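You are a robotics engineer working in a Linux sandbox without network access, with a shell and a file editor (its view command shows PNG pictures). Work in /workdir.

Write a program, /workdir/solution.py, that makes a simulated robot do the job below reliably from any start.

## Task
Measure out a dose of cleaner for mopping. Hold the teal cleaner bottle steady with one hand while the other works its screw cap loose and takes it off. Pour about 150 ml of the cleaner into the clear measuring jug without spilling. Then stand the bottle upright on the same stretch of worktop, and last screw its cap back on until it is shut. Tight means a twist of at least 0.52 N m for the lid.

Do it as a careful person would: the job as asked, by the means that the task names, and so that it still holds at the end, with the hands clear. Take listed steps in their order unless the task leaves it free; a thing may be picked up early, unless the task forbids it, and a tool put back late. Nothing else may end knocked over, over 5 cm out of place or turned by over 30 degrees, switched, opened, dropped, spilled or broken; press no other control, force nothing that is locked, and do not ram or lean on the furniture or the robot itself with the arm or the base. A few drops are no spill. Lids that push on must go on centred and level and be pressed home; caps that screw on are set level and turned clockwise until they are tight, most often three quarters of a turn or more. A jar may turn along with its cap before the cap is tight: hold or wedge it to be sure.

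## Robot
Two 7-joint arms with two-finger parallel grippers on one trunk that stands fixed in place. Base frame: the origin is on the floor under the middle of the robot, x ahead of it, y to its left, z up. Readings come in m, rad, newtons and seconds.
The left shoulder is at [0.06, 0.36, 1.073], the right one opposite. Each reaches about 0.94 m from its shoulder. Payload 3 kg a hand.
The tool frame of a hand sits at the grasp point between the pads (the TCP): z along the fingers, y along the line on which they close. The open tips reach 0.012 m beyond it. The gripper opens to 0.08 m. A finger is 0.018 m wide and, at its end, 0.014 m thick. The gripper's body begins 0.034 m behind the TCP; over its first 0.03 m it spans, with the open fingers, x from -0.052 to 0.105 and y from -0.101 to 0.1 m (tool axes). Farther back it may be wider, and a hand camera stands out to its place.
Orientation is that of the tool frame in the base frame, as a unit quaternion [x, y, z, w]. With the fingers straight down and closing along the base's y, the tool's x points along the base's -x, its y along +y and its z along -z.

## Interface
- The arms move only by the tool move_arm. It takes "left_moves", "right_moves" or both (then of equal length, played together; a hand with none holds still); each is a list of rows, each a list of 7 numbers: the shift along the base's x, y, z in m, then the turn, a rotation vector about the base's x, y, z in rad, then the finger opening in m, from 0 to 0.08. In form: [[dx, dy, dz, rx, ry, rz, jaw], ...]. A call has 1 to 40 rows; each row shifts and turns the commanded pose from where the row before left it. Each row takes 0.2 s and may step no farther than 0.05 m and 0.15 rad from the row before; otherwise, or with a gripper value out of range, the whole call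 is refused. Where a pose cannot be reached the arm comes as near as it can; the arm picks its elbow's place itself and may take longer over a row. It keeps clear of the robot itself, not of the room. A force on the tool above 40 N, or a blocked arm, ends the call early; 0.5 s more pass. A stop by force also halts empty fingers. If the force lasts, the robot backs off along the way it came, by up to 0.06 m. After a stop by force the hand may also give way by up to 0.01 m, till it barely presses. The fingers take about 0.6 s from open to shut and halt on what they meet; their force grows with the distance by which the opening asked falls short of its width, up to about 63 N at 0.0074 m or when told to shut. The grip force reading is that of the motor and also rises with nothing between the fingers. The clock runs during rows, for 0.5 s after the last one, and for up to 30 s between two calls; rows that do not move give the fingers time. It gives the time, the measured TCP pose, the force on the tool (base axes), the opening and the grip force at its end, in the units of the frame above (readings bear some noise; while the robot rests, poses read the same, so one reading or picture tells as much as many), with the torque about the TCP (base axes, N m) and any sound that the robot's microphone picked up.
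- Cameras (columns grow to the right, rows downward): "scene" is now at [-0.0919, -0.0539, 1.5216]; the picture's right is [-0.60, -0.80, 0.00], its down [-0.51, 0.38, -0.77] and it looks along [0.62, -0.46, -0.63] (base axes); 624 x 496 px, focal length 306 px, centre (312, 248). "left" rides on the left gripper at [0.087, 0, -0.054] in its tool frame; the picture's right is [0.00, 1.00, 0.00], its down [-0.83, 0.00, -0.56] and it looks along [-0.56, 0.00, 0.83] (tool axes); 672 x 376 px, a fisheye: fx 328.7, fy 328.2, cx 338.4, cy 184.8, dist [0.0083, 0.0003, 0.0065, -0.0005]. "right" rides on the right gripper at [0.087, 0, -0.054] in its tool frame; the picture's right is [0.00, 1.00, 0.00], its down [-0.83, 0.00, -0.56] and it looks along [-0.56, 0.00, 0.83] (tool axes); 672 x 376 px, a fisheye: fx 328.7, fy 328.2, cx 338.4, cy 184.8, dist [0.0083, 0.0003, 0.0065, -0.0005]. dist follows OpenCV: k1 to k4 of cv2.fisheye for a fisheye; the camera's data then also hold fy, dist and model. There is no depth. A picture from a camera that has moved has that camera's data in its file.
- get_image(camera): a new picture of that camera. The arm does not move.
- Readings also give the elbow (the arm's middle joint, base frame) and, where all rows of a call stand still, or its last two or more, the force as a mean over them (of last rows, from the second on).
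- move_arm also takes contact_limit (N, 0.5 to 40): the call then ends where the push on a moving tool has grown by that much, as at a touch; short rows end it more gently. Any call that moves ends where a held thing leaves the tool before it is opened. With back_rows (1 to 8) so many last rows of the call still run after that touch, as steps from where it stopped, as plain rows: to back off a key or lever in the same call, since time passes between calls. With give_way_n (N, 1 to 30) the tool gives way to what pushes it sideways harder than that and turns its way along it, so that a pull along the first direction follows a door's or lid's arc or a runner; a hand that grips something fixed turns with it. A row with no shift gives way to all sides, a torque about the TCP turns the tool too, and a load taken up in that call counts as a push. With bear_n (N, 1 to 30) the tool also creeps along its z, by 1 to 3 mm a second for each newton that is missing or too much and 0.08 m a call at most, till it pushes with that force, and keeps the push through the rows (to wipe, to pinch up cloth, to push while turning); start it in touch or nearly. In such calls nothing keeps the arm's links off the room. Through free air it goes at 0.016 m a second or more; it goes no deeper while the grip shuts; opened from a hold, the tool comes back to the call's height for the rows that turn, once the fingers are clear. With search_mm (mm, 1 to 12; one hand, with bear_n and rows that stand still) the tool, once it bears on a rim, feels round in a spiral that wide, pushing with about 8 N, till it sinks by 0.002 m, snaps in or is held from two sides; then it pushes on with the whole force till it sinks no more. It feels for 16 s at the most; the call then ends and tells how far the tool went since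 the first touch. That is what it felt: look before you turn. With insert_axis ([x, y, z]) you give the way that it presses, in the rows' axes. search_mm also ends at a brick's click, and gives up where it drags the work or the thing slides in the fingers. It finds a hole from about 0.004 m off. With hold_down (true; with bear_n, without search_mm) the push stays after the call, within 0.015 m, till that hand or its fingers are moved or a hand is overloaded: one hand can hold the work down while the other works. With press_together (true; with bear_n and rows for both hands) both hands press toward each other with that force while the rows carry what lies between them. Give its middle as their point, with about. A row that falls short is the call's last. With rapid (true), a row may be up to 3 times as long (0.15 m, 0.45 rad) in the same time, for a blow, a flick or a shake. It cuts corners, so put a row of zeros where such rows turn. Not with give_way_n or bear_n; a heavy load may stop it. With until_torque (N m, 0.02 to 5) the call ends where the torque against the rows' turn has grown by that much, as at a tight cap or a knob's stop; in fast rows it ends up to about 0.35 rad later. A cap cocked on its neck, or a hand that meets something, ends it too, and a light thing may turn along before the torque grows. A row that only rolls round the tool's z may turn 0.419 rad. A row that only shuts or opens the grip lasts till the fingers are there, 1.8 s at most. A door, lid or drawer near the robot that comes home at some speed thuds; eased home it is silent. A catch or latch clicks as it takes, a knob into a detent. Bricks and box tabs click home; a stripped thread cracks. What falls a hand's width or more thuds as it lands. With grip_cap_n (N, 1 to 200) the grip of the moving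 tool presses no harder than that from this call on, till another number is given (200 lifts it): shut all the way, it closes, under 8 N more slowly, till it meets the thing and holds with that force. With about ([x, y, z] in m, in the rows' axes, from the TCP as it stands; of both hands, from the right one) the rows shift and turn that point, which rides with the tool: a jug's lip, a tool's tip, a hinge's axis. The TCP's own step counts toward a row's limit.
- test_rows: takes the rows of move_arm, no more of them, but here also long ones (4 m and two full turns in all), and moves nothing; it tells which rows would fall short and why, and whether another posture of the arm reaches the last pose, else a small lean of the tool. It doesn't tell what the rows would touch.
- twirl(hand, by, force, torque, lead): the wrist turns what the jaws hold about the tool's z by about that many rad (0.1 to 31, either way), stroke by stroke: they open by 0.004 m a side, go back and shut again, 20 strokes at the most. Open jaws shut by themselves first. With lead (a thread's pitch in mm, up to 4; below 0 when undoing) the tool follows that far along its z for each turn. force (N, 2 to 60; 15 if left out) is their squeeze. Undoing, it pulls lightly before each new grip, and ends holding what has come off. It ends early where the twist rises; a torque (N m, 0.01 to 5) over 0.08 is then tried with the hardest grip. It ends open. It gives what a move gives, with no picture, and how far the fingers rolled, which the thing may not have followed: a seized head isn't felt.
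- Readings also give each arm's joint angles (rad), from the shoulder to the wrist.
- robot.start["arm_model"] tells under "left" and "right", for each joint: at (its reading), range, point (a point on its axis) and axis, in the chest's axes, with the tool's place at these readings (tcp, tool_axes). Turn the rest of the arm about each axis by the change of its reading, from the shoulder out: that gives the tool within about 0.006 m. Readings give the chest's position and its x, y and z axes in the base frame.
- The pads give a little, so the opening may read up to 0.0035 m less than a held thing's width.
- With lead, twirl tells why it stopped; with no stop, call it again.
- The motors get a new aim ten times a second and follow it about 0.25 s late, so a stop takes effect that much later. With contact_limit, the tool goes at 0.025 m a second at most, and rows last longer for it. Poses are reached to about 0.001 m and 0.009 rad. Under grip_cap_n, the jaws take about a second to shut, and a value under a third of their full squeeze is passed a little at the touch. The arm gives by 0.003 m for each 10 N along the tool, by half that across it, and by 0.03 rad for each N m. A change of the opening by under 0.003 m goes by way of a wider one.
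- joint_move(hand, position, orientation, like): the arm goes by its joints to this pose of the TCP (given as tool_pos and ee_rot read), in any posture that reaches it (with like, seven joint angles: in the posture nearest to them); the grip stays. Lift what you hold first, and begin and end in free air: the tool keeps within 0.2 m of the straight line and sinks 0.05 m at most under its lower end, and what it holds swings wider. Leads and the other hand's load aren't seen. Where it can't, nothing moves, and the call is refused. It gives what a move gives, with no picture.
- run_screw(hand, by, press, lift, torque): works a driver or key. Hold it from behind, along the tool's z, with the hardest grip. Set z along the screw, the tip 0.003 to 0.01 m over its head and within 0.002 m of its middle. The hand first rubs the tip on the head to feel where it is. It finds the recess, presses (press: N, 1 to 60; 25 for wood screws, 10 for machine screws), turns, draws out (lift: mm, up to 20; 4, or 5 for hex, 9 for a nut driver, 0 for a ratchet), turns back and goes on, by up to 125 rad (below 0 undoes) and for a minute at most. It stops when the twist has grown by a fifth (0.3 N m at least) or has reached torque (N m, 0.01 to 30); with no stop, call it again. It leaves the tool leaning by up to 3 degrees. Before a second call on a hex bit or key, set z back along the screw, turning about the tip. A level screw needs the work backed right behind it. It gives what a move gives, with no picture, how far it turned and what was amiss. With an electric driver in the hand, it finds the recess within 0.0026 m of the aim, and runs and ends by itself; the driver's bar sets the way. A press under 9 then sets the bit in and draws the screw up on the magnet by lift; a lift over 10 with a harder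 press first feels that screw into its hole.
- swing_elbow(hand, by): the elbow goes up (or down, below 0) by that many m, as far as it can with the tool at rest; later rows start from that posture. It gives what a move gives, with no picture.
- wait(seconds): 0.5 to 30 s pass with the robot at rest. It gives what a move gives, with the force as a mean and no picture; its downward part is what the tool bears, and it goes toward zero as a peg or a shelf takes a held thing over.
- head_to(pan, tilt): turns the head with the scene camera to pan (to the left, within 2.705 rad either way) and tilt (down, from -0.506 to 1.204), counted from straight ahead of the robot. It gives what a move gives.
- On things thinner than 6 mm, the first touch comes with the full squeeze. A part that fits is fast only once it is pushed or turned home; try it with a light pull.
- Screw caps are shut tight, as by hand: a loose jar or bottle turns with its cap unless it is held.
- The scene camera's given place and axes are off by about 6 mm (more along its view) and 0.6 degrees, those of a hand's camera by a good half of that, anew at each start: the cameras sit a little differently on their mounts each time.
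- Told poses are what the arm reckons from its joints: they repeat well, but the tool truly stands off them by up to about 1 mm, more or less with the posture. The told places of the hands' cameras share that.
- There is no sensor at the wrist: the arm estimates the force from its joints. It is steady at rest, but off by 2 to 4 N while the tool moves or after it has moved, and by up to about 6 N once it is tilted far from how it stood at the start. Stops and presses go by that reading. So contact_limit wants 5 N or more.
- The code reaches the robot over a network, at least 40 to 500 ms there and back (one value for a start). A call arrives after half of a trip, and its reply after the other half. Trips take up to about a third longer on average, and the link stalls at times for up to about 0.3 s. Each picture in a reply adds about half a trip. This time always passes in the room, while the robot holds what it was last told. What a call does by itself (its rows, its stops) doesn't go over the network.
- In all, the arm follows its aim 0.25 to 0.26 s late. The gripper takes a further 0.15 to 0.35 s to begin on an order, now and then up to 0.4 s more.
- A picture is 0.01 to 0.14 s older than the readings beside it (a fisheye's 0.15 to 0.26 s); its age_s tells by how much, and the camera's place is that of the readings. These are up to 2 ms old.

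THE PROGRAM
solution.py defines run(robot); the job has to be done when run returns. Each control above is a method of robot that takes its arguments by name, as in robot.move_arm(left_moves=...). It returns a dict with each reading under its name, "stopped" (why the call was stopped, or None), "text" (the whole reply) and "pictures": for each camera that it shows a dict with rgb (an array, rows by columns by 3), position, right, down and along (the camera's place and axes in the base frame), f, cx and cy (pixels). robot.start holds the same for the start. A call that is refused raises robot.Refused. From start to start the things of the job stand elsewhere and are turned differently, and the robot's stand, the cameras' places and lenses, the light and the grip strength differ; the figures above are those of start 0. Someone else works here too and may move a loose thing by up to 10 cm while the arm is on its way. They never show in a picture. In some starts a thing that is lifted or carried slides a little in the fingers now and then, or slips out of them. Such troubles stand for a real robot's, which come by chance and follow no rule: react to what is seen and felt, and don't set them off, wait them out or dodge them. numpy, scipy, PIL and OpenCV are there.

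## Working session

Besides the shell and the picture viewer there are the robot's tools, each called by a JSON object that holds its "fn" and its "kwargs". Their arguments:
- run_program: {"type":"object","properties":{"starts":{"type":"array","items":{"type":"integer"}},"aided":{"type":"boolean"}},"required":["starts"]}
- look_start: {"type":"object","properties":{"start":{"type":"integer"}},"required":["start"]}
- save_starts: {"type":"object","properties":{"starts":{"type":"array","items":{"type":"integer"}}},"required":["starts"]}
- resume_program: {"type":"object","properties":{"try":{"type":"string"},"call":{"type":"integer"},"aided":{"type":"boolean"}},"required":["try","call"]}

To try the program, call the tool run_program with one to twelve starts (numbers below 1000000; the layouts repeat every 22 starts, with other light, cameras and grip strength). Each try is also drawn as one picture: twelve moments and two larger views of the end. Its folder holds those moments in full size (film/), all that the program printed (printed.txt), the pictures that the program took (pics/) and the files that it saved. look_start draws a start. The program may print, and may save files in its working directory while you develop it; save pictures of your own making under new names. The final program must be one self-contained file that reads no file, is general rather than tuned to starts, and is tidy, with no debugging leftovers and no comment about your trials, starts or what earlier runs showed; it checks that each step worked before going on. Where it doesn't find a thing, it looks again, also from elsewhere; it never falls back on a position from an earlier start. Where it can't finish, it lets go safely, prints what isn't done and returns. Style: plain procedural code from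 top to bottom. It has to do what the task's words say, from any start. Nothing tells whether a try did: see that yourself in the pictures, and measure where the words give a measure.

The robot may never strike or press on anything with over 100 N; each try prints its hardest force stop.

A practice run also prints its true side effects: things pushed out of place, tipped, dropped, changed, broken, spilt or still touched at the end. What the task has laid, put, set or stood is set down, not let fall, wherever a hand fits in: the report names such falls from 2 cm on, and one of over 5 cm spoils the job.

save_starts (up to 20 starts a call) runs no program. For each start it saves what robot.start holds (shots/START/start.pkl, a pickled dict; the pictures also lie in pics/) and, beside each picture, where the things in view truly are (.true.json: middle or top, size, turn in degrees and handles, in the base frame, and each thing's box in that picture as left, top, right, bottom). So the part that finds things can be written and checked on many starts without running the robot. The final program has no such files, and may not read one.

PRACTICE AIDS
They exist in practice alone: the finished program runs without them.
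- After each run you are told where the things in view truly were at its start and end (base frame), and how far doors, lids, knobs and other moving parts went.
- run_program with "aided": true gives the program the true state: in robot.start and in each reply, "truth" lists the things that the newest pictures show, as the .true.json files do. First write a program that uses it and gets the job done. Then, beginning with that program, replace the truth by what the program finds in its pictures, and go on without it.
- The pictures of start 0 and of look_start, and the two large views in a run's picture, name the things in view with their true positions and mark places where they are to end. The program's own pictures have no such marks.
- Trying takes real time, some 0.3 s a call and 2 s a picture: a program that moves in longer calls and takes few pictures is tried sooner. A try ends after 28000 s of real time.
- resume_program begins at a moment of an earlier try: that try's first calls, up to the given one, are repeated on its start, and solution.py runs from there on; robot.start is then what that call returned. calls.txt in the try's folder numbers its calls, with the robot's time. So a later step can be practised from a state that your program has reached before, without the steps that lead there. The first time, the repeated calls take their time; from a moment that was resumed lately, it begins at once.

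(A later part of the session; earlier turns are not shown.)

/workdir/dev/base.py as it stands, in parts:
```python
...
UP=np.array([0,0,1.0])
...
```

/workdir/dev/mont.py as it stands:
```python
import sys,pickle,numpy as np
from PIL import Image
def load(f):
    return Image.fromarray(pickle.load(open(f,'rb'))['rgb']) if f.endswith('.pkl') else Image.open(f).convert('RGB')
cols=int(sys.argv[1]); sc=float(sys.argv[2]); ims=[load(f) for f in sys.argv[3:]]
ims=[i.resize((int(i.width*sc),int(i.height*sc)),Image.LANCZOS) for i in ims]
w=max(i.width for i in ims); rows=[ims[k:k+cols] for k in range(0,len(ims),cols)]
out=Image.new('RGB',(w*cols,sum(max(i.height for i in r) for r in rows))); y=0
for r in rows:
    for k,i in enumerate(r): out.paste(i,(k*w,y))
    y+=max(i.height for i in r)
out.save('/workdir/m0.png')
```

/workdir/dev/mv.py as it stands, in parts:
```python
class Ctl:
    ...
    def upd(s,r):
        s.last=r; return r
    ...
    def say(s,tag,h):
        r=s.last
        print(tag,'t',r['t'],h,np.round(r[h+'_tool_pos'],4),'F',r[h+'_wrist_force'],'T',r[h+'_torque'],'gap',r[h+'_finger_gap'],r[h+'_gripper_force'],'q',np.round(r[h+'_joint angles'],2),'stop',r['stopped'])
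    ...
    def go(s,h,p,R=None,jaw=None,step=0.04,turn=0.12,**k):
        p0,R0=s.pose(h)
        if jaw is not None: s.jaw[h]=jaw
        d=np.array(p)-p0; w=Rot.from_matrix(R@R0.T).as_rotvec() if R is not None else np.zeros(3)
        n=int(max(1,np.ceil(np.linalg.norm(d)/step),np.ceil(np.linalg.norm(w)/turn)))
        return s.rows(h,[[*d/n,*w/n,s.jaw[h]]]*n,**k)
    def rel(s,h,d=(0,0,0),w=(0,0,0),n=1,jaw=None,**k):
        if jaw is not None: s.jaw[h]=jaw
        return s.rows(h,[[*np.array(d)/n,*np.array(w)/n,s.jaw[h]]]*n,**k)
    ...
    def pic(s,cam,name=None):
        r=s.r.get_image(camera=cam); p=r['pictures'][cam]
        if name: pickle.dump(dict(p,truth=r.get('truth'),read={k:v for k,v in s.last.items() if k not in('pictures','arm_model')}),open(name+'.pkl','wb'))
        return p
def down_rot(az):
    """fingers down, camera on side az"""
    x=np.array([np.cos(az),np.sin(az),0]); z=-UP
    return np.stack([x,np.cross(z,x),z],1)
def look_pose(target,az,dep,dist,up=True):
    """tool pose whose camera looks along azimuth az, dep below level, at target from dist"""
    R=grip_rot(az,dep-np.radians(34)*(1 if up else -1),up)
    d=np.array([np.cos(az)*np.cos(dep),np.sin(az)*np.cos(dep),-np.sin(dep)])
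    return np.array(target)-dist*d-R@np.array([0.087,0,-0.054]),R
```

{"fn": "resume_program", "kwargs": {"try": "003_start4", "call": 29, "aided": true}}

```text
start 4: the program ran to its end; ended at 68 s after 27 calls; force stops 0; side effects: floor cleaner is still touched; floor cleaner/cap is still touched; picture: runs/004_start4/film.png
truly, at the start (base frame, m): cleaner bottle middle [0.698, 0.168, 1.034], turned 95.0 degrees; measuring jug middle [0.701, -0.156, 0.982], turned 175.0 degrees; left tea point worktop top [0.888, 0.122, 0.91], turned -90.0 degrees; lid middle [0.698, 0.168, 1.149], turned 95.0 degrees
truly, at the end (base frame, m): cleaner bottle middle [0.661, 0.04, 1.035], turned 95.0 degrees; measuring jug middle [0.701, -0.156, 0.982], turned 175.0 degrees; left tea point worktop top [0.888, 0.122, 0.91], turned -90.0 degrees; lid middle [0.661, 0.04, 1.154], turned -7.0 degrees; kettle switch middle [0.871, 0.185, 0.948], turned to 0.0 degrees (shut 0.0, open 14.0); kitchen roll middle [0.949, -0.098, 1.025], turned 180.0 degrees; kettle middle [0.968, 0.209, 1.024], turned -90.0 degrees; kettle lid middle [0.969, 0.237, 1.125], turned to -0.0 degrees (shut 0.0, open 82.0); kettle base middle [0.968, 0.24, 0.921], turned -90.0 degrees
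truly, parts that move: kettle switch turns from 0 (shut) to 14 (open) degrees: 0 at the start, 0 to 0 on the way, 0 at the end; kettle lid turns from 0 (shut) to 82 (open) degrees: -0 at the start, -0 to -0 on the way, -0 at the end
.0 q [ 1.1   0.81 -1.03  0.95  0.68  1.66 -0.48] stop None
    holder [1.7, 1.5, -8.7] [-0.13, -0.18, -0.01]
    [('cleaner bottle', [0.661, 0.04, 1.034], 95.0, 0), ('lid', [0.661, 0.041, 1.151], -121.0, 0)]
turn t 61.3 right [0.6605 0.04   1.1547] F [-1.3, -0.5, -1.2] T [0.13, 0.23, -0.03] gap 0.0386 68.4 q [ 1.09  0.79 -0.99  0.96  0.64  1.65 -0.97] stop None
    holder [2.1, 1.3, -7.8] [0.14, -0.31, -0.15]
    [('cleaner bottle', [0.661, 0.04, 1.034], 95.0, 0), ('lid', [0.661, 0.04, 1.152], -93.0, 0)]
turn t 63.0 right [0.6609 0.0396 1.1547] F [-2.0, 1.2, 0.6] T [-0.11, 0.07, -0.09] gap 0.0386 68.4 q [ 1.06  0.76 -0.89  0.96  0.57  1.64 -1.45] stop None
    holder [2.0, 0.7, -7.8] [0.1, -0.3, -0.1]
    [('cleaner bottle', [0.662, 0.04, 1.034], 95.0, 0), ('lid', [0.661, 0.04, 1.152], -64.0, 0)]
turn t 64.6 right [0.6602 0.0399 1.1549] F [-1.0, -1.9, -0.5] T [-0.04, 0.17, -0.1] gap 0.0386 68.7 q [ 1.04  0.75 -0.86  0.95  0.55  1.64 -1.94] stop None
    holder [0.4, 3.4, -6.6] [0.26, -0.26, -0.25]
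    [('cleaner bottle', [0.661, 0.04, 1.034], 95.0, 0), ('lid', [0.661, 0.04, 1.152], -36.0, 0)]
turn t 66.3 right [0.6613 0.0402 1.1554] F [-2.2, -2.4, -2.4] T [-0.27, -0.22, -0.07] gap 0.0386 67.9 q [ 0.99  0.73 -0.76  0.93  0.48  1.64 -2.41] stop None
    holder [1.8, 2.8, -6.8] [0.23, -0.12, -0.16]
    [('cleaner bottle', [0.661, 0.04, 1.034], 95.0, 0), ('lid', [0.661, 0.04, 1.152], -7.0, 0)]
pull t 67.5 right [0.661  0.0403 1.157 ] F [-0.6, -1.3, -9.2] T [-0.19, 0.02, -0.2] gap 0.0386 67.6 q [ 0.99  0.73 -0.76  0.92  0.48  1.64 -2.41] stop None
    [('cleaner bottle', [0.661, 0.04, 1.035], 95.0, 0), ('lid', [0.661, 0.04, 1.154], -7.0, 0)]
t: 67.5
left_tool_pos: [0.6593, 0.0634, 1.0213]
left_ee_rot: [0.522, -0.477, 0.522, 0.477]
left_wrist_force: [1.1, 2.3, -3.0]
left_torque: [0.13, -0.11, -0.26]
left_finger_gap: 0.0586
left_gripper_force: 67.8
left_joint angles: [0.012, 0.468, 0.19, 1.948, 1.719, 1.326, 0.703]
left_elbow: [0.2752, 0.342, 1.3178]
right_tool_pos: [0.661, 0.0403, 1.157]
right_ee_rot: [0.987, -0.163, -0.003, 0.003]
right_wrist_force: [-0.6, -1.3, -9.2]
right_torque: [-0.19, 0.02, -0.2]
right_finger_gap: 0.0386
right_gripper_force: 67.6
right_joint angles: [0.986, 0.733, -0.759, 0.922, 0.478, 1.642, -2.409]
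right_elbow: [0.2491, -0.178, 1.268]
right joints allow a turn about the tool's z of: [4.538, -1.222]
chest position: [0.0002, -0.0, 1.0729]
chest axes: [[1.0, 0.0, -0.0002], [0.0, 1.0, 0.0], [0.0002, 0.0, 1.0]]
head pan, tilt: [0.058, 0.681]
```

```bash
cd /workdir; head -18 runs/004_start4/printed.txt | cut -c1-170; tail -1 runs/004_start4/calls.txt; cat > dev/e3.py <<'E'
def run(robot):
    c=Ctl(robot)
    def lid(cam='scene'):
        r=robot.get_image(camera=cam)
        print('   ',[(t['centre'],t['yaw'],t['tilt']) for t in r['truth'] if t['name'] in('lid','cleaner bottle')])
    h='right'
    c.rel(h,d=(0,0,-0.0015))
    c.upd(robot.twirl(hand=h,by=-14,force=20,lead=-3)); c.say('twirl',h); print([l for l in c.last['text'].split('\n') if not l.startswith(('left_','right_','chest','head'))]); lid()
    print([k for k in c.last if not k.startswith(('left_','right_'))])
    c.pic('right','w3')
E
cat dev/base.py dev/mv.py dev/e3.py > solution.py
```

```text
wound t 47.4 right [0.6614 0.0407 1.1994] F [-1.5, -0.3, -0.6] T [0.12, -0.22, -0.19] gap 0.08 0.1 q [ 0.9   0.97 -1.19  0.49  0.96  1.94  2.09] stop None
right joints allow a turn about the tool's z of: [0.0, -5.76]
down t 48.8 right [0.6615 0.0399 1.1533] F [-1.7, -0.6, 0.9] T [0.19, -0.08, -0.06] gap 0.0601 0.0 q [ 1.16  0.93 -1.28  0.91  0.9   1.75  1.96] stop None
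shut t 50.8 right [0.661  0.04   1.1523] F [-1.3, -0.1, -0.2] T [0.04, -0.04, 0.03] gap 0.0386 68.0 q [ 1.17  0.93 -1.28  0.93  0.89  1.74  1.96] stop None
turn t 52.5 right [0.6613 0.0406 1.1529] F [0.1, -2.2, 0.1] T [0.3, -0.15, -0.09] gap 0.0386 67.5 q [ 1.16  0.92 -1.25  0.92  0.87  1.74  1.46] stop None
    holder [-0.3, 3.4, -5.0] [0.25, -0.2, -0.21]
    [('cleaner bottle', [0.661, 0.04, 1.034], 95.0, 0), ('lid', [0.661, 0.04, 1.15], 124.0, 0)]
turn t 54.1 right [0.6615 0.0402 1.1532] F [-2.2, 0.0, 0.4] T [-0.04, -0.06, -0.05] gap 0.0386 68.1 q [ 1.14  0.88 -1.18  0.93  0.8   1.71  0.98] stop None
    holder [2.4, 2.1, -6.9] [0.16, -0.03, -0.15]
    [('cleaner bottle', [0.661, 0.04, 1.034], 95.0, 0), ('lid', [0.661, 0.041, 1.15], 153.0, 0)]
turn t 55.8 right [0.6609 0.0403 1.1536] F [-1.5, -2.1, -1.0] T [0.5, 0.12, -0.11] gap 0.0386 67.8 q [ 1.14  0.86 -1.15  0.94  0.77  1.7   0.49] stop None
    holder [1.7, 1.7, -7.3] [0.12, -0.21, -0.17]
    [('cleaner bottle', [0.661, 0.04, 1.034], 95.0, 0), ('lid', [0.661, 0.04, 1.151], -179.0, 0)]
turn t 57.6 right [0.661  0.0402 1.154 ] F [-2.3, -0.5, -1.3] T [0.49, 0.01, -0.01] gap 0.0386 68.1 q [ 1.13  0.85 -1.11  0.94  0.75  1.69 -0.  ] stop None
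    holder [2.3, 1.6, -7.7] [0.02, -0.07, -0.06]
    [('cleaner bottle', [0.661, 0.04, 1.034], 95.0, 0), ('lid', [0.661, 0.04, 1.151], -150.0, 0)]
turn t 59.6 right [0.6608 0.0404 1.1544] F [-3.5, -0.5, -0.4] T [0.13, -0.12, -0.22] gap 0.0386 68.0 q [ 1.1   0.81 -1.03  0.95  0.68  1.66 -0.48] stop None
    holder [1.7, 1.5, -8.7] [-0.13, -0.18, -0.01]
56 67.7 s get_image
```

{"fn": "resume_program", "kwargs": {"try": "004_start4", "call": 56, "aided": true}}

```text
start 4: the program ran to its end; ended at 87 s after 4 calls; force stops 0; side effects: floor cleaner is still touched; floor cleaner/cap is still touched; picture: runs/005_start4/film.png
truly, at the start (base frame, m): cleaner bottle middle [0.698, 0.168, 1.034], turned 95.0 degrees; measuring jug middle [0.701, -0.156, 0.982], turned 175.0 degrees; left tea point worktop top [0.888, 0.122, 0.91], turned -90.0 degrees; lid middle [0.698, 0.168, 1.149], turned 95.0 degrees
truly, at the end (base frame, m): cleaner bottle middle [0.661, 0.04, 1.034], turned 95.0 degrees; measuring jug middle [0.701, -0.156, 0.982], turned 175.0 degrees; left tea point worktop top [0.888, 0.122, 0.91], turned -90.0 degrees; lid middle [0.661, 0.039, 1.16], turned -135.0 degrees; kettle switch middle [0.871, 0.185, 0.948], turned to 0.0 degrees (shut 0.0, open 14.0); kitchen roll middle [0.949, -0.098, 1.025], turned 180.0 degrees; kettle middle [0.968, 0.209, 1.024], turned -90.0 degrees; kettle lid middle [0.969, 0.237, 1.125], turned to -0.0 degrees (shut 0.0, open 82.0); kettle base middle [0.968, 0.24, 0.921], turned -90.0 degrees
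truly, parts that move: kettle switch turns from 0 (shut) to 14 (open) degrees: 0 at the start, 0 to 0 on the way, 0 at the end; kettle lid turns from 0 (shut) to 82 (open) degrees: -0 at the start, -0 to -0 on the way, -0 at the end
twirl t 86.9 right [0.6605 0.0393 1.1622] F [-1.7, 0.6, -1.9] T [-0.19, 0.05, -0.03] gap 0.0395 18.3 q [ 0.74  0.64 -0.28  0.93  0.16  1.6  -3.16] stop it has come off its thread and is still held
['t: 86.9', 'fingers rolled: -4.014', 'strokes: 2', 'stopped: it has come off its thread and is still held']
    [([0.661, 0.04, 1.034], 95.0, 0), ([0.661, 0.039, 1.16], -135.0, 0)]
['stopped', 'text', 't', 'chest position', 'chest axes', 'head pan, tilt', 'fingers rolled', 'strokes', 'truth', 'pictures']
```

```bash
cd /workdir; tail -1 runs/005_start4/calls.txt; cat > dev/e4.py <<'E'
def run(robot):
    c=Ctl(robot)
    h='right'
    c.rel(h,jaw=0.0); c.say('shut',h)
    c.rel(h,d=(0,0,0.025),n=5); c.say('up',h)
    c.pic('right','w4')
    j=np.array([0.701,-0.156,0.93])
    p,R=look_pose(j,np.radians(75),np.radians(30),0.3,False)
    c.go(h,[0.6,-0.05,1.2])
    c.rel(h,w=(0,0,-3.5),n=10)
    c.go(h,[0.62,-0.3,1.2],down_rot(np.radians(255)))
    c.go(h,p,R); c.say('watch',h)
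    c.pic('right','p0')
    h='left'
    p0,R0=c.pose(h)
    mouth=R0.T@(np.array([0.661,0.04,1.158])-p0)
    print(mouth)
    c.rel(h,d=(0,0,0.02),n=3)
    az=np.radians(5); d=np.array([np.cos(az),np.sin(az),0]); ax=np.cross(UP,d)
    lip=np.array([0.701,-0.156,1.055+0.05])-0.015*d
    def pose(th):
        R=Rot.from_rotvec(ax*np.radians(th)).as_matrix()
        return lip-R@d*0.015-R@R0@mouth,R@R0
    c.go(h,[0.5,0.063,1.05]); c.go(h,[0.5,-0.15,1.05])
    p,R=pose(40); c.go(h,p+[0,0,0.02],R,step=0.02,turn=0.08); c.say('40',h)
    c.pic('scene','p1')
    for th in range(44,80,4):
        c.go(h,*pose(th),turn=0.03); c.say(str(th),h)
        c.pic('right',f'a{th}')
E
cat dev/base.py dev/mv.py dev/e4.py > solution.py
```

```text
60 87.3 s get_image
```

{"fn": "resume_program", "kwargs": {"try": "005_start4", "call": 60, "aided": true}}

```text
start 4: the program ran to its end; ended at 121 s after 31 calls; force stops 0; side effects: floor cleaner tipped; floor cleaner is still touched; floor cleaner/cap is still touched; picture: runs/006_start4/film.png
truly, at the start (base frame, m): cleaner bottle middle [0.698, 0.168, 1.034], turned 95.0 degrees; measuring jug middle [0.701, -0.156, 0.982], turned 175.0 degrees; left tea point worktop top [0.888, 0.122, 0.91], turned -90.0 degrees; lid middle [0.698, 0.168, 1.149], turned 95.0 degrees
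truly, at the end (base frame, m): cleaner bottle middle [0.563, -0.168, 1.089], turned 95.0 degrees; measuring jug middle [0.72, -0.154, 0.982], turned 170.0 degrees; lid middle [0.661, -0.307, 1.067], turned 90.0 degrees; kitchen roll middle [0.949, -0.098, 1.025], turned 180.0 degrees
truly, parts that move: kettle switch turns from 0 (shut) to 14 (open) degrees: 0 at the start, 0 to 0 on the way, 0 at the end; kettle lid turns from 0 (shut) to 82 (open) degrees: -0 at the start, -0 to -0 on the way, -0 at the end
shut t 88.2 right [0.6606 0.0393 1.1625] F [0.3, -0.2, -0.3] T [0.1, 0.19, -0.03] gap 0.0389 65.0 q [ 0.74  0.64 -0.28  0.92  0.16  1.6  -3.16] stop None
up t 89.9 right [0.6609 0.039  1.1875] F [-0.8, -1.0, -0.9] T [0.16, 0.08, -0.16] gap 0.0389 64.8 q [ 0.71  0.7  -0.26  0.76  0.16  1.71 -3.16] stop None
watch t 99.1 right [ 0.6598 -0.3091  1.0698] F [-1.2, 0.0, 1.9] T [-0.15, 0.01, -0.26] gap 0.0386 63.4 q [ 0.71  0.16 -0.77  1.97  0.65  1.05 -1.69] stop None
[1.38400000e-01 9.39575571e-05 2.32858578e-02]
40 t 107.2 left [ 0.584  -0.1428  1.0278] F [-0.1, 1.1, -10.8] T [0.1, -0.2, -0.1] gap 0.0586 68.1 q [0.21 0.51 0.44 1.88 1.99 0.97 1.28] stop None
44 t 108.6 left [ 0.5773 -0.1435  1.016 ] F [1.1, 1.5, -9.6] T [0.33, -0.19, -0.16] gap 0.0586 67.7 q [0.2  0.53 0.44 1.9  2.   0.98 1.32] stop None
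48 t 110.1 left [ 0.5713 -0.1435  1.0237] F [2.5, 1.2, -12.1] T [0.04, -0.15, -0.28] gap 0.0586 67.8 q [0.2  0.5  0.46 1.92 2.   0.97 1.39] stop None
52 t 111.6 left [ 0.5662 -0.1446  1.0317] F [2.8, 2.2, -12.7] T [0.03, -0.16, -0.4] gap 0.0586 68.0 q [0.19 0.48 0.47 1.93 2.01 0.97 1.46] stop None
56 t 113.2 left [ 0.5617 -0.1443  1.0397] F [1.5, 1.9, -13.7] T [-0.02, -0.16, -0.18] gap 0.0586 67.8 q [0.18 0.45 0.48 1.95 2.02 0.95 1.55] stop None
60 t 114.7 left [ 0.5573 -0.1458  1.0491] F [3.8, 1.6, -13.4] T [-0.09, -0.21, -0.48] gap 0.0586 68.0 q [0.18 0.43 0.5  1.96 2.02 0.95 1.62] stop None
64 t 116.1 left [ 0.5532 -0.1451  1.0574] F [2.7, 0.9, -13.1] T [-0.06, -0.24, -0.35] gap 0.0586 67.5 q [0.17 0.41 0.51 1.97 2.02 0.95 1.7 ] stop None
68 t 117.8 left [ 0.5505 -0.1463  1.0673] F [1.1, 0.1, -12.2] T [0.04, -0.24, -0.22] gap 0.0586 68.2 q [0.16 0.39 0.52 1.98 2.03 0.95 1.78] stop None
72 t 119.4 left [ 0.5485 -0.1462  1.0767] F [2.3, 2.0, -13.2] T [-0.02, -0.25, -0.29] gap 0.0586 67.9 q [0.16 0.37 0.53 1.98 2.03 0.94 1.87] stop None
76 t 121.0 left [ 0.5472 -0.1454  1.0859] F [1.2, 2.4, -11.3] T [0.14, -0.19, -0.13] gap 0.0586 67.9 q [0.15 0.35 0.54 1.99 2.02 0.93 1.96] stop None
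```

```bash
cd /workdir; d=runs/006_start4; python3 dev/mont.py 3 0.8 $d/w4.pkl $d/p0.pkl $d/a{44,56,60,64,68,72,76}.pkl
```

```text
(no output)
```

View /workdir/m0.png

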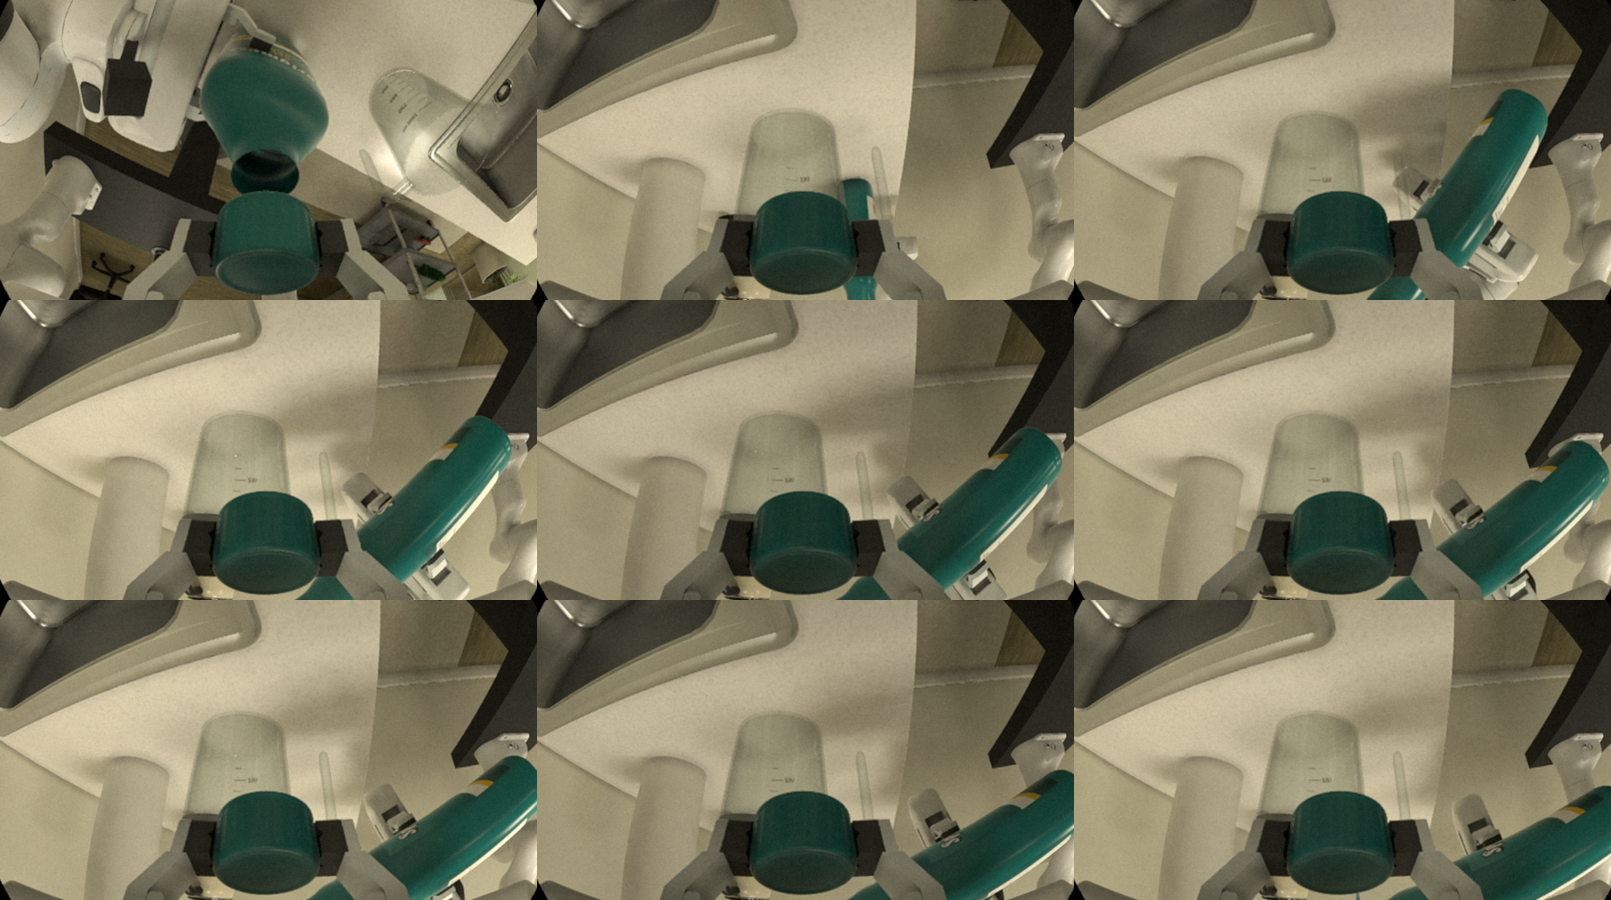

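```bash
cd /workdir; tail -1 runs/006_start4/calls.txt; cat > dev/e5.py <<'E'
def run(robot):
    c=Ctl(robot)
    h='left'
    az=np.radians(5); d=np.array([np.cos(az),np.sin(az),0]); ax=np.cross(UP,d)
    p,R=c.pose(h)
    about=R@np.array([0.1384,0,0.0233])-0.015*np.cross(R[:,0],ax)*-1
    print(about, np.degrees(np.arccos(R[2,0])))
    c.rel(h,d=0.015*d+[0,0,-0.015],n=2)
    for i in range(3):
        c.pic('right',f'b{i}'); print(c.last['t']); c.upd(robot.wait(seconds=1.0))
    for k in range(4):
        c.rel(h,w=ax*np.radians(2),about=list(map(float,about))); c.say(str(np.degrees(np.arccos(c.pose(h)[1][2,0]))),h)
        for i in range(3):
            c.pic('right',f'c{k}{i}'); c.upd(robot.wait(seconds=1.0)); print(c.last['t'],c.last['left_wrist_force'])
    c.pic('scene','c9')
E
cat dev/base.py dev/mv.py dev/e5.py > solution.py
```

```text
91 121.1 s get_image
```

{"fn": "resume_program", "kwargs": {"try": "006_start4", "call": 91, "aided": true}}

```text
start 4: the program ran to its end; ended at 154 s after 36 calls; force stops 0; side effects: floor cleaner tipped; floor cleaner is still touched; floor cleaner/cap is still touched; picture: runs/007_start4/film.png
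truly, at the start (base frame, m): cleaner bottle middle [0.698, 0.168, 1.034], turned 95.0 degrees; measuring jug middle [0.701, -0.156, 0.982], turned 175.0 degrees; left tea point worktop top [0.888, 0.122, 0.91], turned -90.0 degrees; lid middle [0.698, 0.168, 1.149], turned 95.0 degrees
truly, at the end (base frame, m): cleaner bottle middle [0.572, -0.168, 1.09], turned 95.0 degrees; measuring jug middle [0.72, -0.154, 0.982], turned 170.0 degrees; lid middle [0.661, -0.307, 1.067], turned 90.0 degrees; kitchen roll middle [0.949, -0.098, 1.025], turned 180.0 degrees
truly, parts that move: kettle switch turns from 0 (shut) to 14 (open) degrees: 0 at the start, 0 to 0 on the way, 0 at the end; kettle lid turns from 0 (shut) to 82 (open) degrees: -0 at the start, -0 to -0 on the way, -0 at the end
[ 0.13222363 -0.01172692  0.04795107] 76.00312515849181
122.2
124.1
126.0
77.80377097891733 t 128.7 left [ 0.5608 -0.1447  1.0746] F [1.6, 0.0, -12.8] T [0.05, -0.15, -0.17] gap 0.0586 67.6 q [0.15 0.4  0.53 1.95 2.   0.93 1.98] stop None
130.5 [2.1, 1.0, -11.3]
132.4 [1.6, 0.8, -11.4]
134.2 [1.7, 1.7, -11.9]
79.995044625389 t 135.1 left [ 0.5585 -0.1447  1.0795] F [2.1, 2.3, -11.7] T [0.16, -0.16, -0.23] gap 0.0586 67.6 q [0.14 0.38 0.53 1.96 2.   0.93 2.03] stop None
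136.9 [2.8, 1.6, -12.4]
138.8 [2.6, 1.4, -12.1]
140.7 [2.6, 1.2, -11.9]
81.70301447816361 t 141.5 left [ 0.5568 -0.1449  1.0839] F [2.0, 2.5, -11.4] T [0.12, -0.23, -0.26] gap 0.0586 67.9 q [0.14 0.37 0.54 1.96 2.   0.93 2.07] stop None
143.4 [2.6, 1.8, -11.2]
145.2 [2.4, 1.1, -11.1]
147.1 [2.2, 1.4, -11.1]
84.06266312291787 t 148.1 left [ 0.5558 -0.145   1.0883] F [2.6, 1.4, -11.4] T [0.09, -0.14, -0.34] gap 0.0586 67.6 q [-0.12  0.45  0.85  1.95  1.93  0.81  2.06] stop None
149.9 [2.3, 1.8, -11.4]
151.8 [1.9, 2.0, -12.0]
153.7 [2.1, 1.9, -12.4]
```

```bash
cd /workdir; d=runs/007_start4; python3 - <<'E'
import pickle,numpy as np,cv2
ims=[]
for n in ['b0','b1','b2']+[f'c{k}{i}' for k in range(4) for i in range(3)]:
    p=pickle.load(open(f'runs/007_start4/{n}.pkl','rb')); im=p['rgb'][110:376,210:420].copy()
    im=cv2.resize(im,None,fx=1.5,fy=1.5,interpolation=cv2.INTER_CUBIC); cv2.putText(im,n+' %.1f'%p['read']['t'],(5,20),0,0.6,(0,0,0),2); ims.append(im)
cv2.imwrite('m0.png',np.vstack([np.hstack(ims[k:k+5]) for k in (0,5,10)])[...,::-1])
E
```

```text
(no output)
```

View /workdir/m0.png

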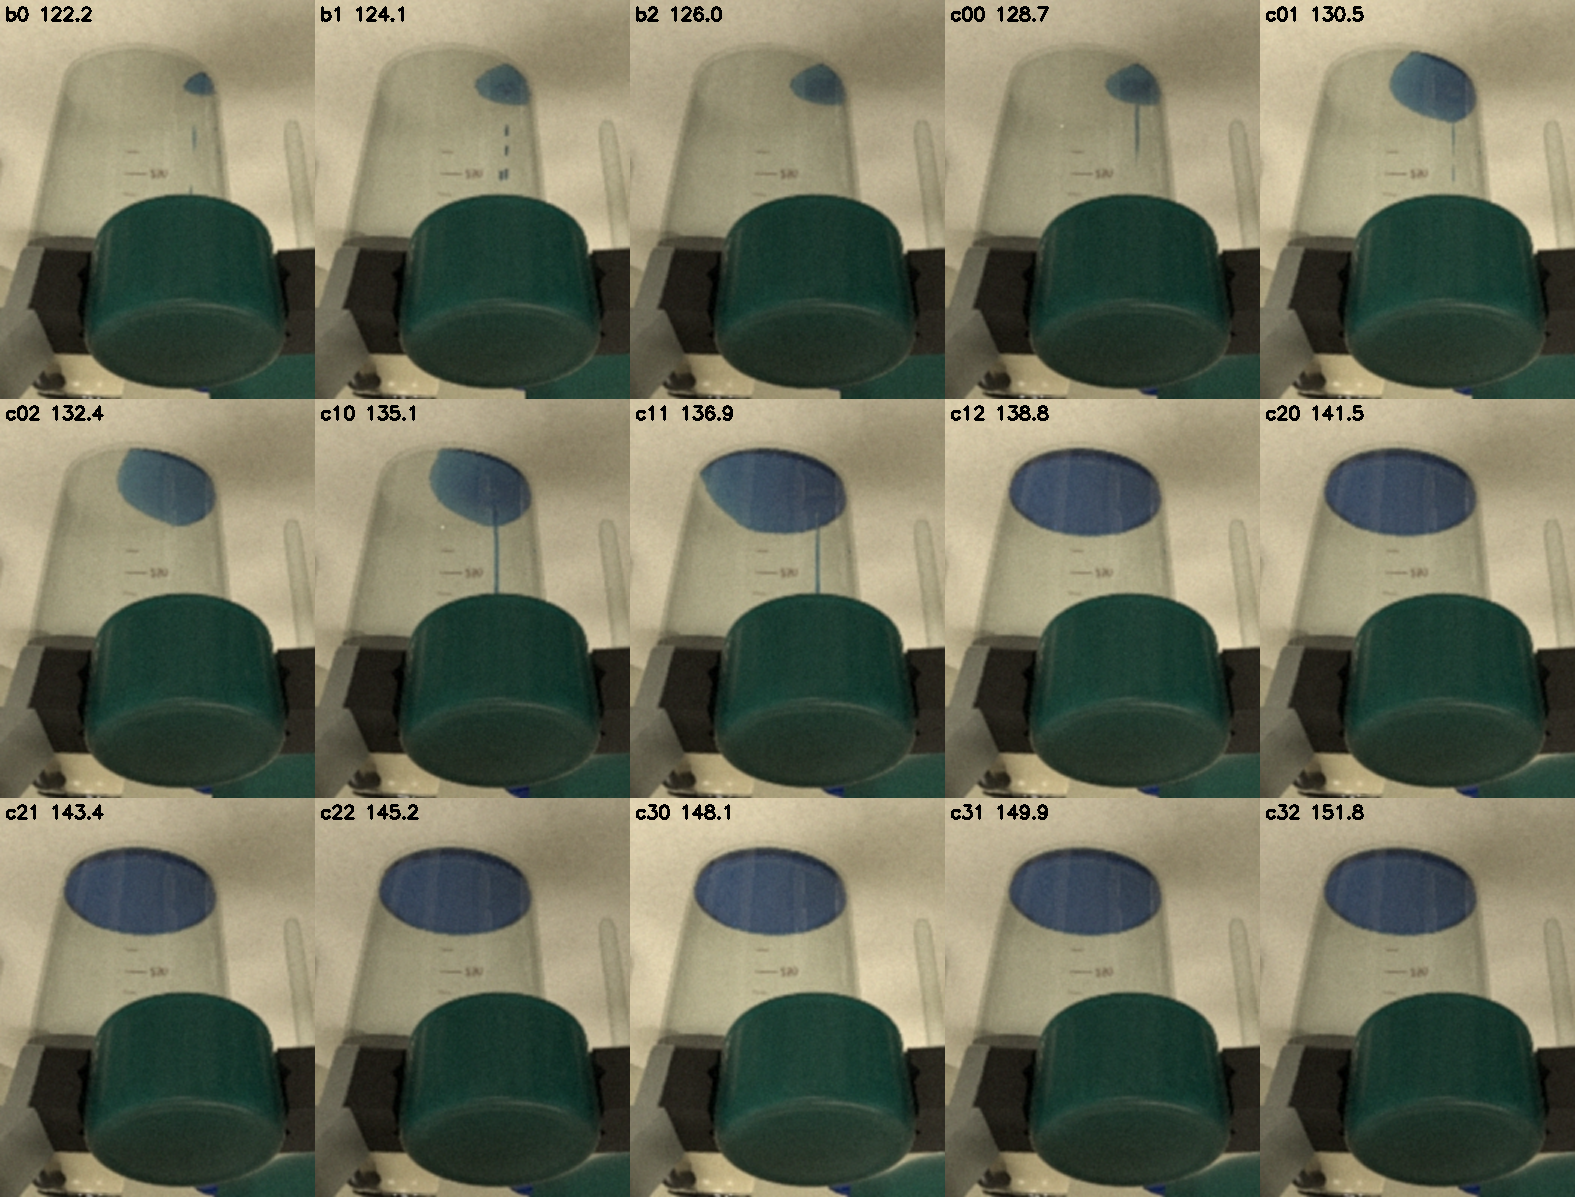

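```bash
cd /workdir; python3 - <<'E'
from PIL import Image
import pickle,glob
im=Image.open('runs/007_start4/film.png'); print(im.size)
f=sorted(glob.glob('runs/007_start4/film/*'));print(f, Image.open(f[-1]).size)
E
```

```text
(1280, 1000)
['runs/007_start4/film/00_68s.png', 'runs/007_start4/film/01_87s.png', 'runs/007_start4/film/02_92s.png', 'runs/007_start4/film/03_98s.png', 'runs/007_start4/film/04_105s.png', 'runs/007_start4/film/05_110s.png', 'runs/007_start4/film/06_122s.png', 'runs/007_start4/film/07_131s.png', 'runs/007_start4/film/08_139s.png', 'runs/007_start4/film/09_147s.png', 'runs/007_start4/film/10_154s.png', 'runs/007_start4/film/11_154s.png'] (640, 400)
```

View /workdir/runs/007_start4/film.png

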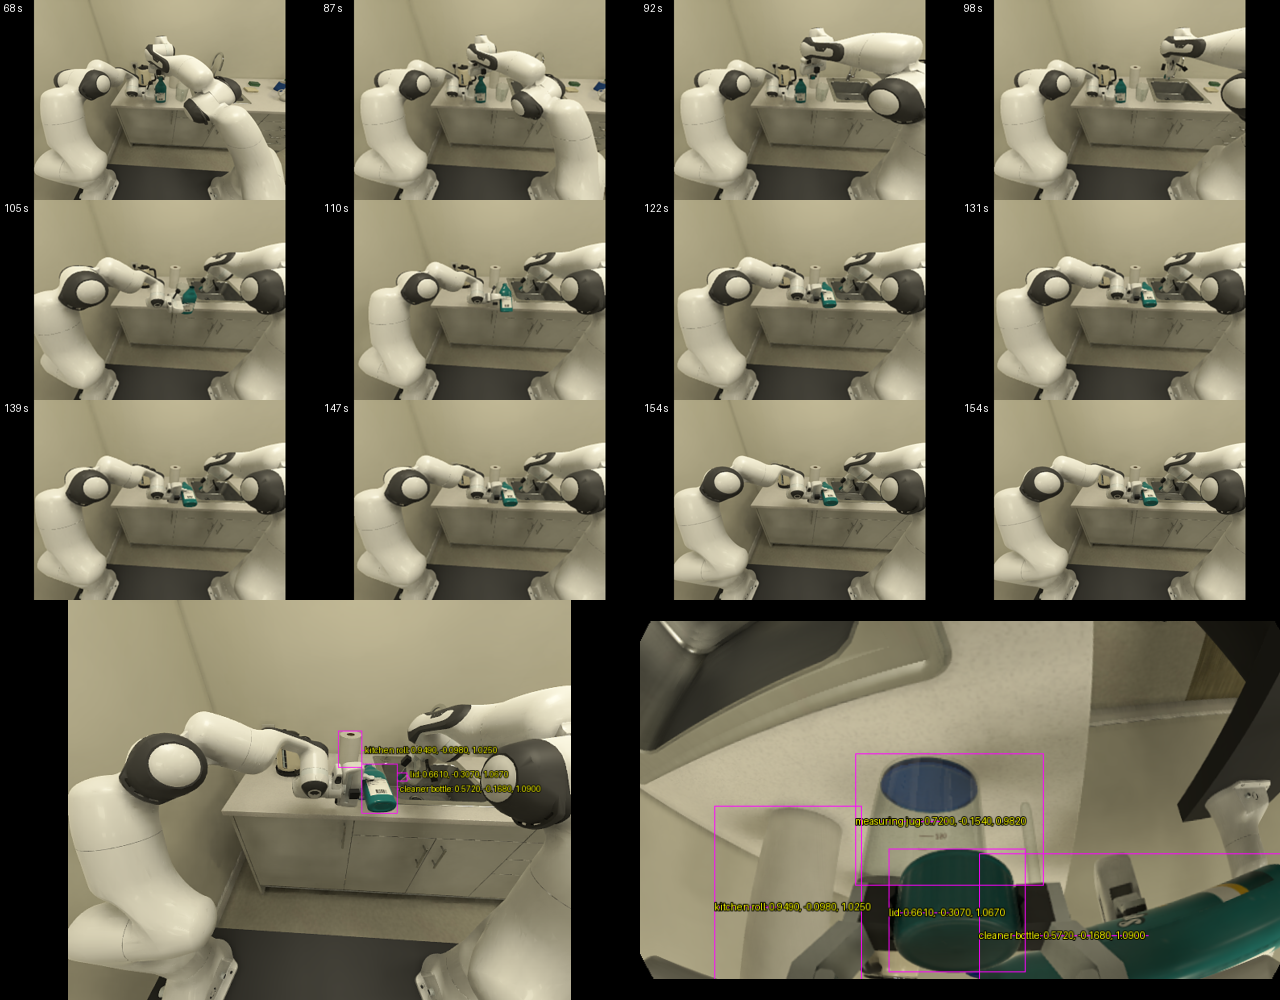

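```bash
cd /workdir; tail -1 runs/007_start4/calls.txt; cat > dev/e5.py <<'E'
def run(robot):
    c=Ctl(robot)
    h='left'
    az=np.radians(5); d=np.array([np.cos(az),np.sin(az),0]); ax=np.cross(UP,d)
    j=np.array([0.72,-0.154,0.935])
    p,R=look_pose(j,np.radians(88),np.radians(22),0.33,False)
    Rz=Rot.from_rotvec([0,0,-0.55]).as_matrix(); cam=p+R@[0.087,0,-0.054]
    R=Rz@R; p=cam-R@[0.087,0,-0.054]
    c.go('right',p,R); c.say('w','right')
    p,R=c.pose(h)
    about=R@np.array([0.1384,0,0.0233])+0.015*np.cross(R[:,0],ax)
    print(about, p+about, np.degrees(np.arccos(R[2,0])))
    def pic(n):
        r=robot.get_image(camera='right'); pickle.dump(dict(r['pictures']['right'],read={'t':r['t']}),open(n+'.pkl','wb'))
        print(n,r['t'],[(t['centre'],t['tilt']) for t in r['truth'] if t['name']=='cleaner bottle'])
    pic('b0')
    c.rel(h,w=ax*-0.0,d=(0,0,0))
    print(robot.swing_elbow(hand='left',by=-0.05)['left_joint angles'])
    for k in range(3):
        c.rel(h,w=ax*np.radians(2),about=list(map(float,about))); c.say(str(np.degrees(np.arccos(c.pose(h)[1][2,0]))),h)
        for i in range(4):
            pic(f'c{k}{i}'); c.upd(robot.wait(seconds=0.5))
E
cat dev/base.py dev/mv.py dev/e5.py > solution.py
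```

```text
127 153.8 s get_image
```

{"fn": "resume_program", "kwargs": {"try": "007_start4", "call": 127, "aided": true}}

```text
start 4: the program crashed; ended at 156 s after 2 calls; force stops 0; side effects: floor cleaner tipped; floor cleaner is still touched; floor cleaner/cap is still touched; picture: runs/008_start4/film.png
truly, at the start (base frame, m): cleaner bottle middle [0.698, 0.168, 1.034], turned 95.0 degrees; measuring jug middle [0.701, -0.156, 0.982], turned 175.0 degrees; left tea point worktop top [0.888, 0.122, 0.91], turned -90.0 degrees; lid middle [0.698, 0.168, 1.149], turned 95.0 degrees
truly, at the end (base frame, m): cleaner bottle middle [0.571, -0.168, 1.091], turned 95.0 degrees; measuring jug middle [0.72, -0.154, 0.982], turned 170.0 degrees; left tea point worktop top [0.888, 0.122, 0.91], turned -90.0 degrees; lid middle [0.766, -0.372, 1.06], turned 73.0 degrees; kitchen roll middle [0.949, -0.098, 1.025], turned 180.0 degrees; tap spout middle [1.05, -0.55, 1.182], turned to 0.0 degrees (shut 0.0, open 60.0); plug middle [1.122, -0.36, 0.926], turned -90.0 degrees
truly, parts that move: tap spout turns from 0 (shut) to 60 (open) degrees: 0 at the start, 0 to 0 on the way, 0 at the end
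w t 156.1 right [ 0.7651 -0.3738  1.0625] F [-3.2, -0.3, 3.3] T [-0.2, -0.15, -0.3] gap 0.0386 63.8 q [ 0.49  0.48 -0.75  1.66  1.02  1.1  -1.64] stop None
[ 0.13764841 -0.01109263  0.02914563] [ 0.69254841 -0.15649263  1.11824563] 84.06266312291787
Traceback (most recent call last):
  File "solution.py", line 107, in run
    pic('b0')
    ~~~^^^^^^
  File "solution.py", line 105, in pic
    r=robot.get_image(camera='right'); pickle.dump(dict(r['pictures']['right'],read={'t':r['t']}),open(n+'.pkl','wb'))
                                                                                         ~^^^^^
KeyError: 't'
```

```bash
cd /workdir; python3 - <<'E'
import pickle,numpy as np,cv2
ims=[]
for n in ['b0']+[f'c{k}{i}' for k in range(3) for i in range(4)][:11]:
    p=pickle.load(open(f'runs/008_start4/{n}.pkl','rb')); im=p['rgb'][90:376,0:300].copy()
    im=cv2.resize(im,None,fx=1.2,fy=1.2,interpolation=cv2.INTER_CUBIC); cv2.putText(im,n+' %.1f'%p['read']['t'],(5,20),0,0.6,(0,0,0),2); ims.append(im)
cv2.imwrite('m0.png',np.vstack([np.hstack(ims[k:k+4]) for k in (0,4,8)])[...,::-1])
E
```

```text
Traceback (most recent call last):
  File "<stdin>", line 4, in <module>
FileNotFoundError: [Errno 2] No such file or directory: 'runs/008_start4/b0.pkl'
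```

View /workdir/m0.png

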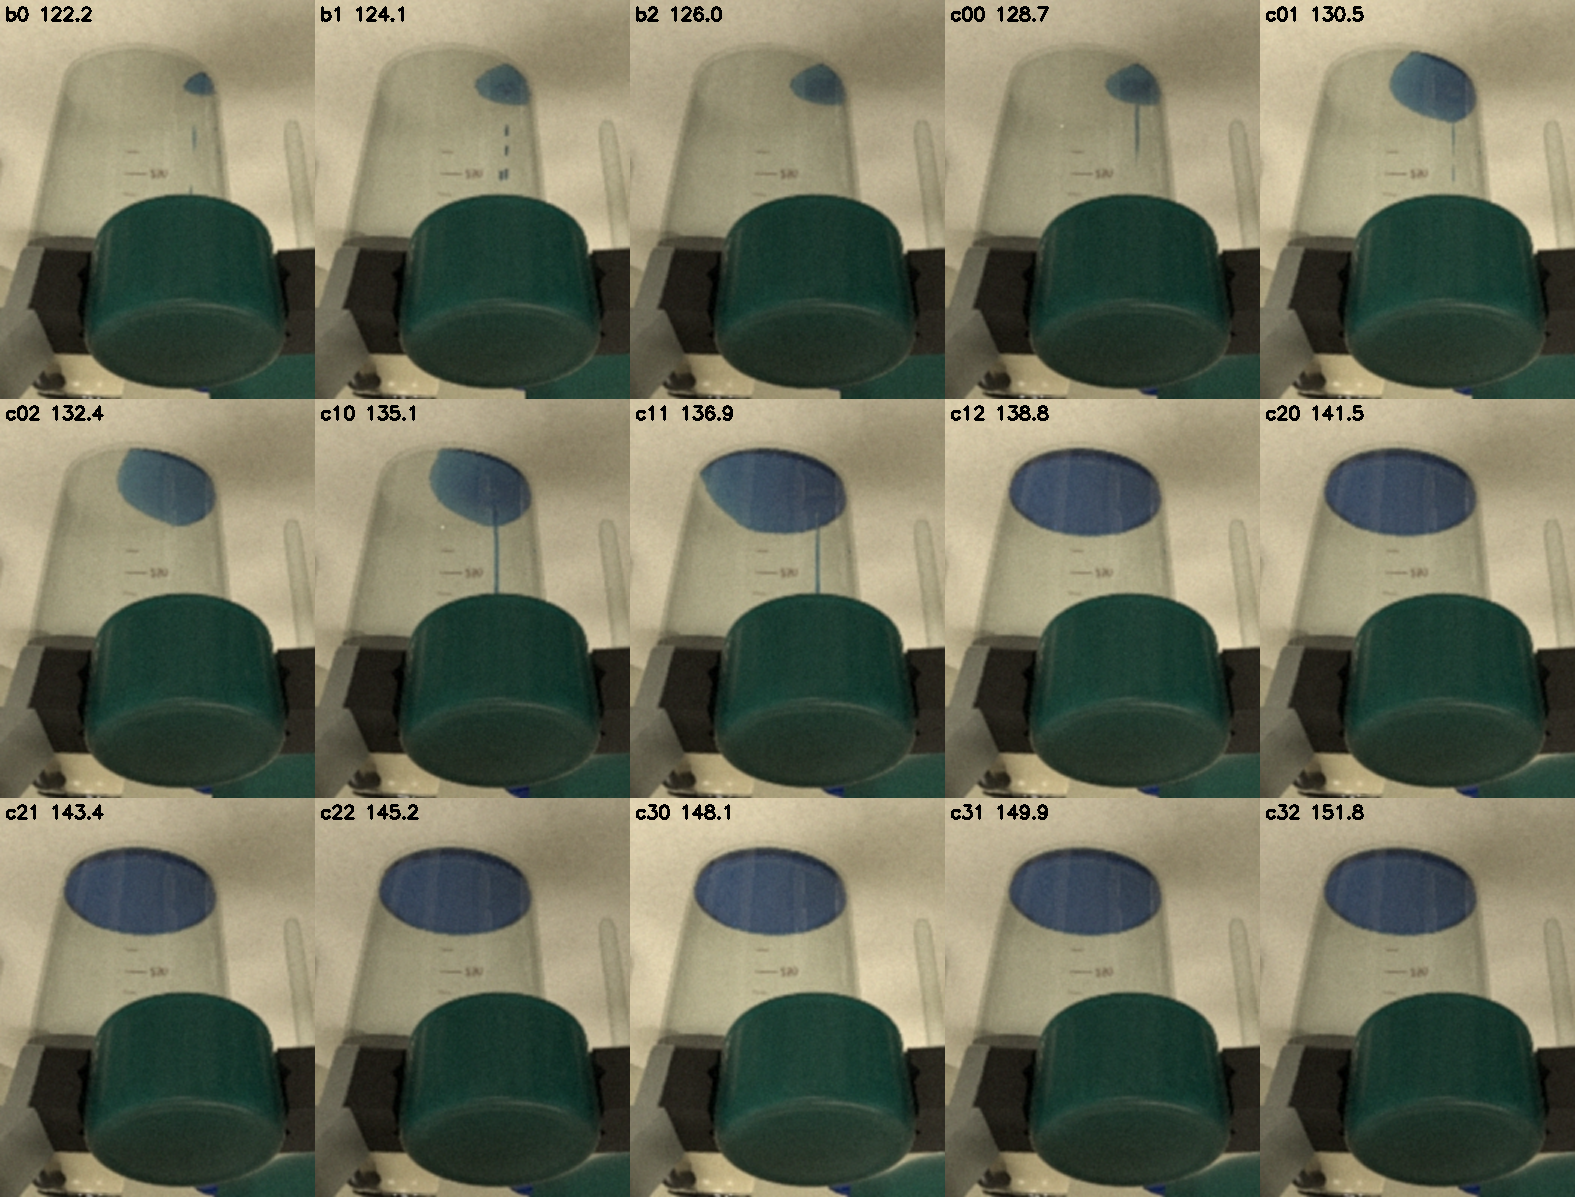

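```bash
cd /workdir; sed -i "s/read={'t':r\['t'\]}/read={'t':c.last['t']}/; s/print(n,r\['t'\],/print(n,c.last['t'],/; s/+0.015\*np.cross(R/-0.015*np.cross(R/" dev/e5.py; sed -i "s/print(robot.swing_elbow(hand='left',by=-0.05)\['left_joint angles'\])/print(c.upd(robot.swing_elbow(hand='left',by=-0.05))['left_joint angles'])/" dev/e5.py; cat dev/base.py dev/mv.py dev/e5.py > solution.py
```

```text
(no output)
```

{"fn": "resume_program", "kwargs": {"try": "007_start4", "call": 127, "aided": true}}

```text
start 4: the program ran to its end; ended at 178 s after 31 calls; force stops 0; side effects: floor cleaner tipped; floor cleaner is still touched; floor cleaner/cap is still touched; picture: runs/009_start4/film.png
truly, at the start (base frame, m): cleaner bottle middle [0.698, 0.168, 1.034], turned 95.0 degrees; measuring jug middle [0.701, -0.156, 0.982], turned 175.0 degrees; left tea point worktop top [0.888, 0.122, 0.91], turned -90.0 degrees; lid middle [0.698, 0.168, 1.149], turned 95.0 degrees
truly, at the end (base frame, m): cleaner bottle middle [0.573, -0.167, 1.103], turned 95.0 degrees; measuring jug middle [0.72, -0.154, 0.982], turned 170.0 degrees; left tea point worktop top [0.888, 0.122, 0.91], turned -90.0 degrees; lid middle [0.766, -0.373, 1.06], turned 73.0 degrees; kitchen roll middle [0.949, -0.098, 1.025], turned 180.0 degrees; tap spout middle [1.05, -0.55, 1.182], turned to 0.0 degrees (shut 0.0, open 60.0); plug middle [1.122, -0.36, 0.926], turned -90.0 degrees
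truly, parts that move: tap spout turns from 0 (shut) to 60 (open) degrees: 0 at the start, 0 to 0 on the way, 0 at the end
w t 156.2 right [ 0.765  -0.374   1.0624] F [-3.1, -0.4, 3.2] T [-0.22, -0.17, -0.26] gap 0.0386 63.8 q [ 0.49  0.48 -0.75  1.66  1.01  1.1  -1.64] stop None
[ 0.14073983 -0.01082216 -0.00069339] [ 0.69583983 -0.15622216  1.08840661] 84.06266312291787
b0 156.2 [([0.572, -0.168, 1.091], 84)]
[-0.412, 0.766, 1.279, 1.925, 1.74, 0.52, 1.972]
86.01123955926526 t 160.3 left [ 0.5563 -0.1445  1.0938] F [0.4, 0.5, -11.0] T [0.14, -0.19, -0.09] gap 0.0586 67.8 q [-0.42  0.76  1.29  1.92  1.74  0.52  2.02] stop None
c00 160.3 [([0.573, -0.167, 1.095], 86)]
c01 161.6 [([0.573, -0.167, 1.095], 86)]
c02 163.0 [([0.573, -0.167, 1.095], 86)]
c03 164.3 [([0.573, -0.167, 1.095], 86)]
87.9587588825558 t 166.6 left [ 0.5565 -0.1443  1.0988] F [0.8, 1.9, -11.7] T [-0.24, -0.14, -0.17] gap 0.0586 67.2 q [-0.42  0.75  1.3   1.92  1.73  0.51  2.07] stop None
c10 166.6 [([0.573, -0.167, 1.099], 88)]
c11 167.9 [([0.573, -0.167, 1.099], 88)]
c12 169.3 [([0.573, -0.167, 1.099], 88)]
c13 170.6 [([0.573, -0.167, 1.099], 88)]
89.58098538487555 t 172.8 left [ 0.5558 -0.1443  1.1034] F [2.4, 1.1, -7.2] T [0.03, -0.05, -0.37] gap 0.0586 66.6 q [-0.48  1.    1.48  1.92  1.56  0.29  2.08] stop None
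c20 172.8 [([0.573, -0.166, 1.103], 89)]
c21 174.2 [([0.573, -0.167, 1.103], 89)]
c22 175.6 [([0.573, -0.167, 1.103], 89)]
c23 176.9 [([0.573, -0.167, 1.103], 89)]
```

```bash
cd /workdir; python3 - <<'E'
import pickle,numpy as np,cv2
ims=[]
for n in ['b0']+[f'c{k}{i}' for k in range(3) for i in range(4)][:11]:
    p=pickle.load(open(f'runs/009_start4/{n}.pkl','rb')); im=p['rgb'][90:376,0:300].copy()
    cv2.putText(im,n+' %.1f'%p['read']['t'],(5,20),0,0.6,(0,0,0),2); ims.append(im)
cv2.imwrite('m0.png',np.vstack([np.hstack(ims[k:k+4]) for k in (0,4,8)])[...,::-1])
E
```

```text
(no output)
```

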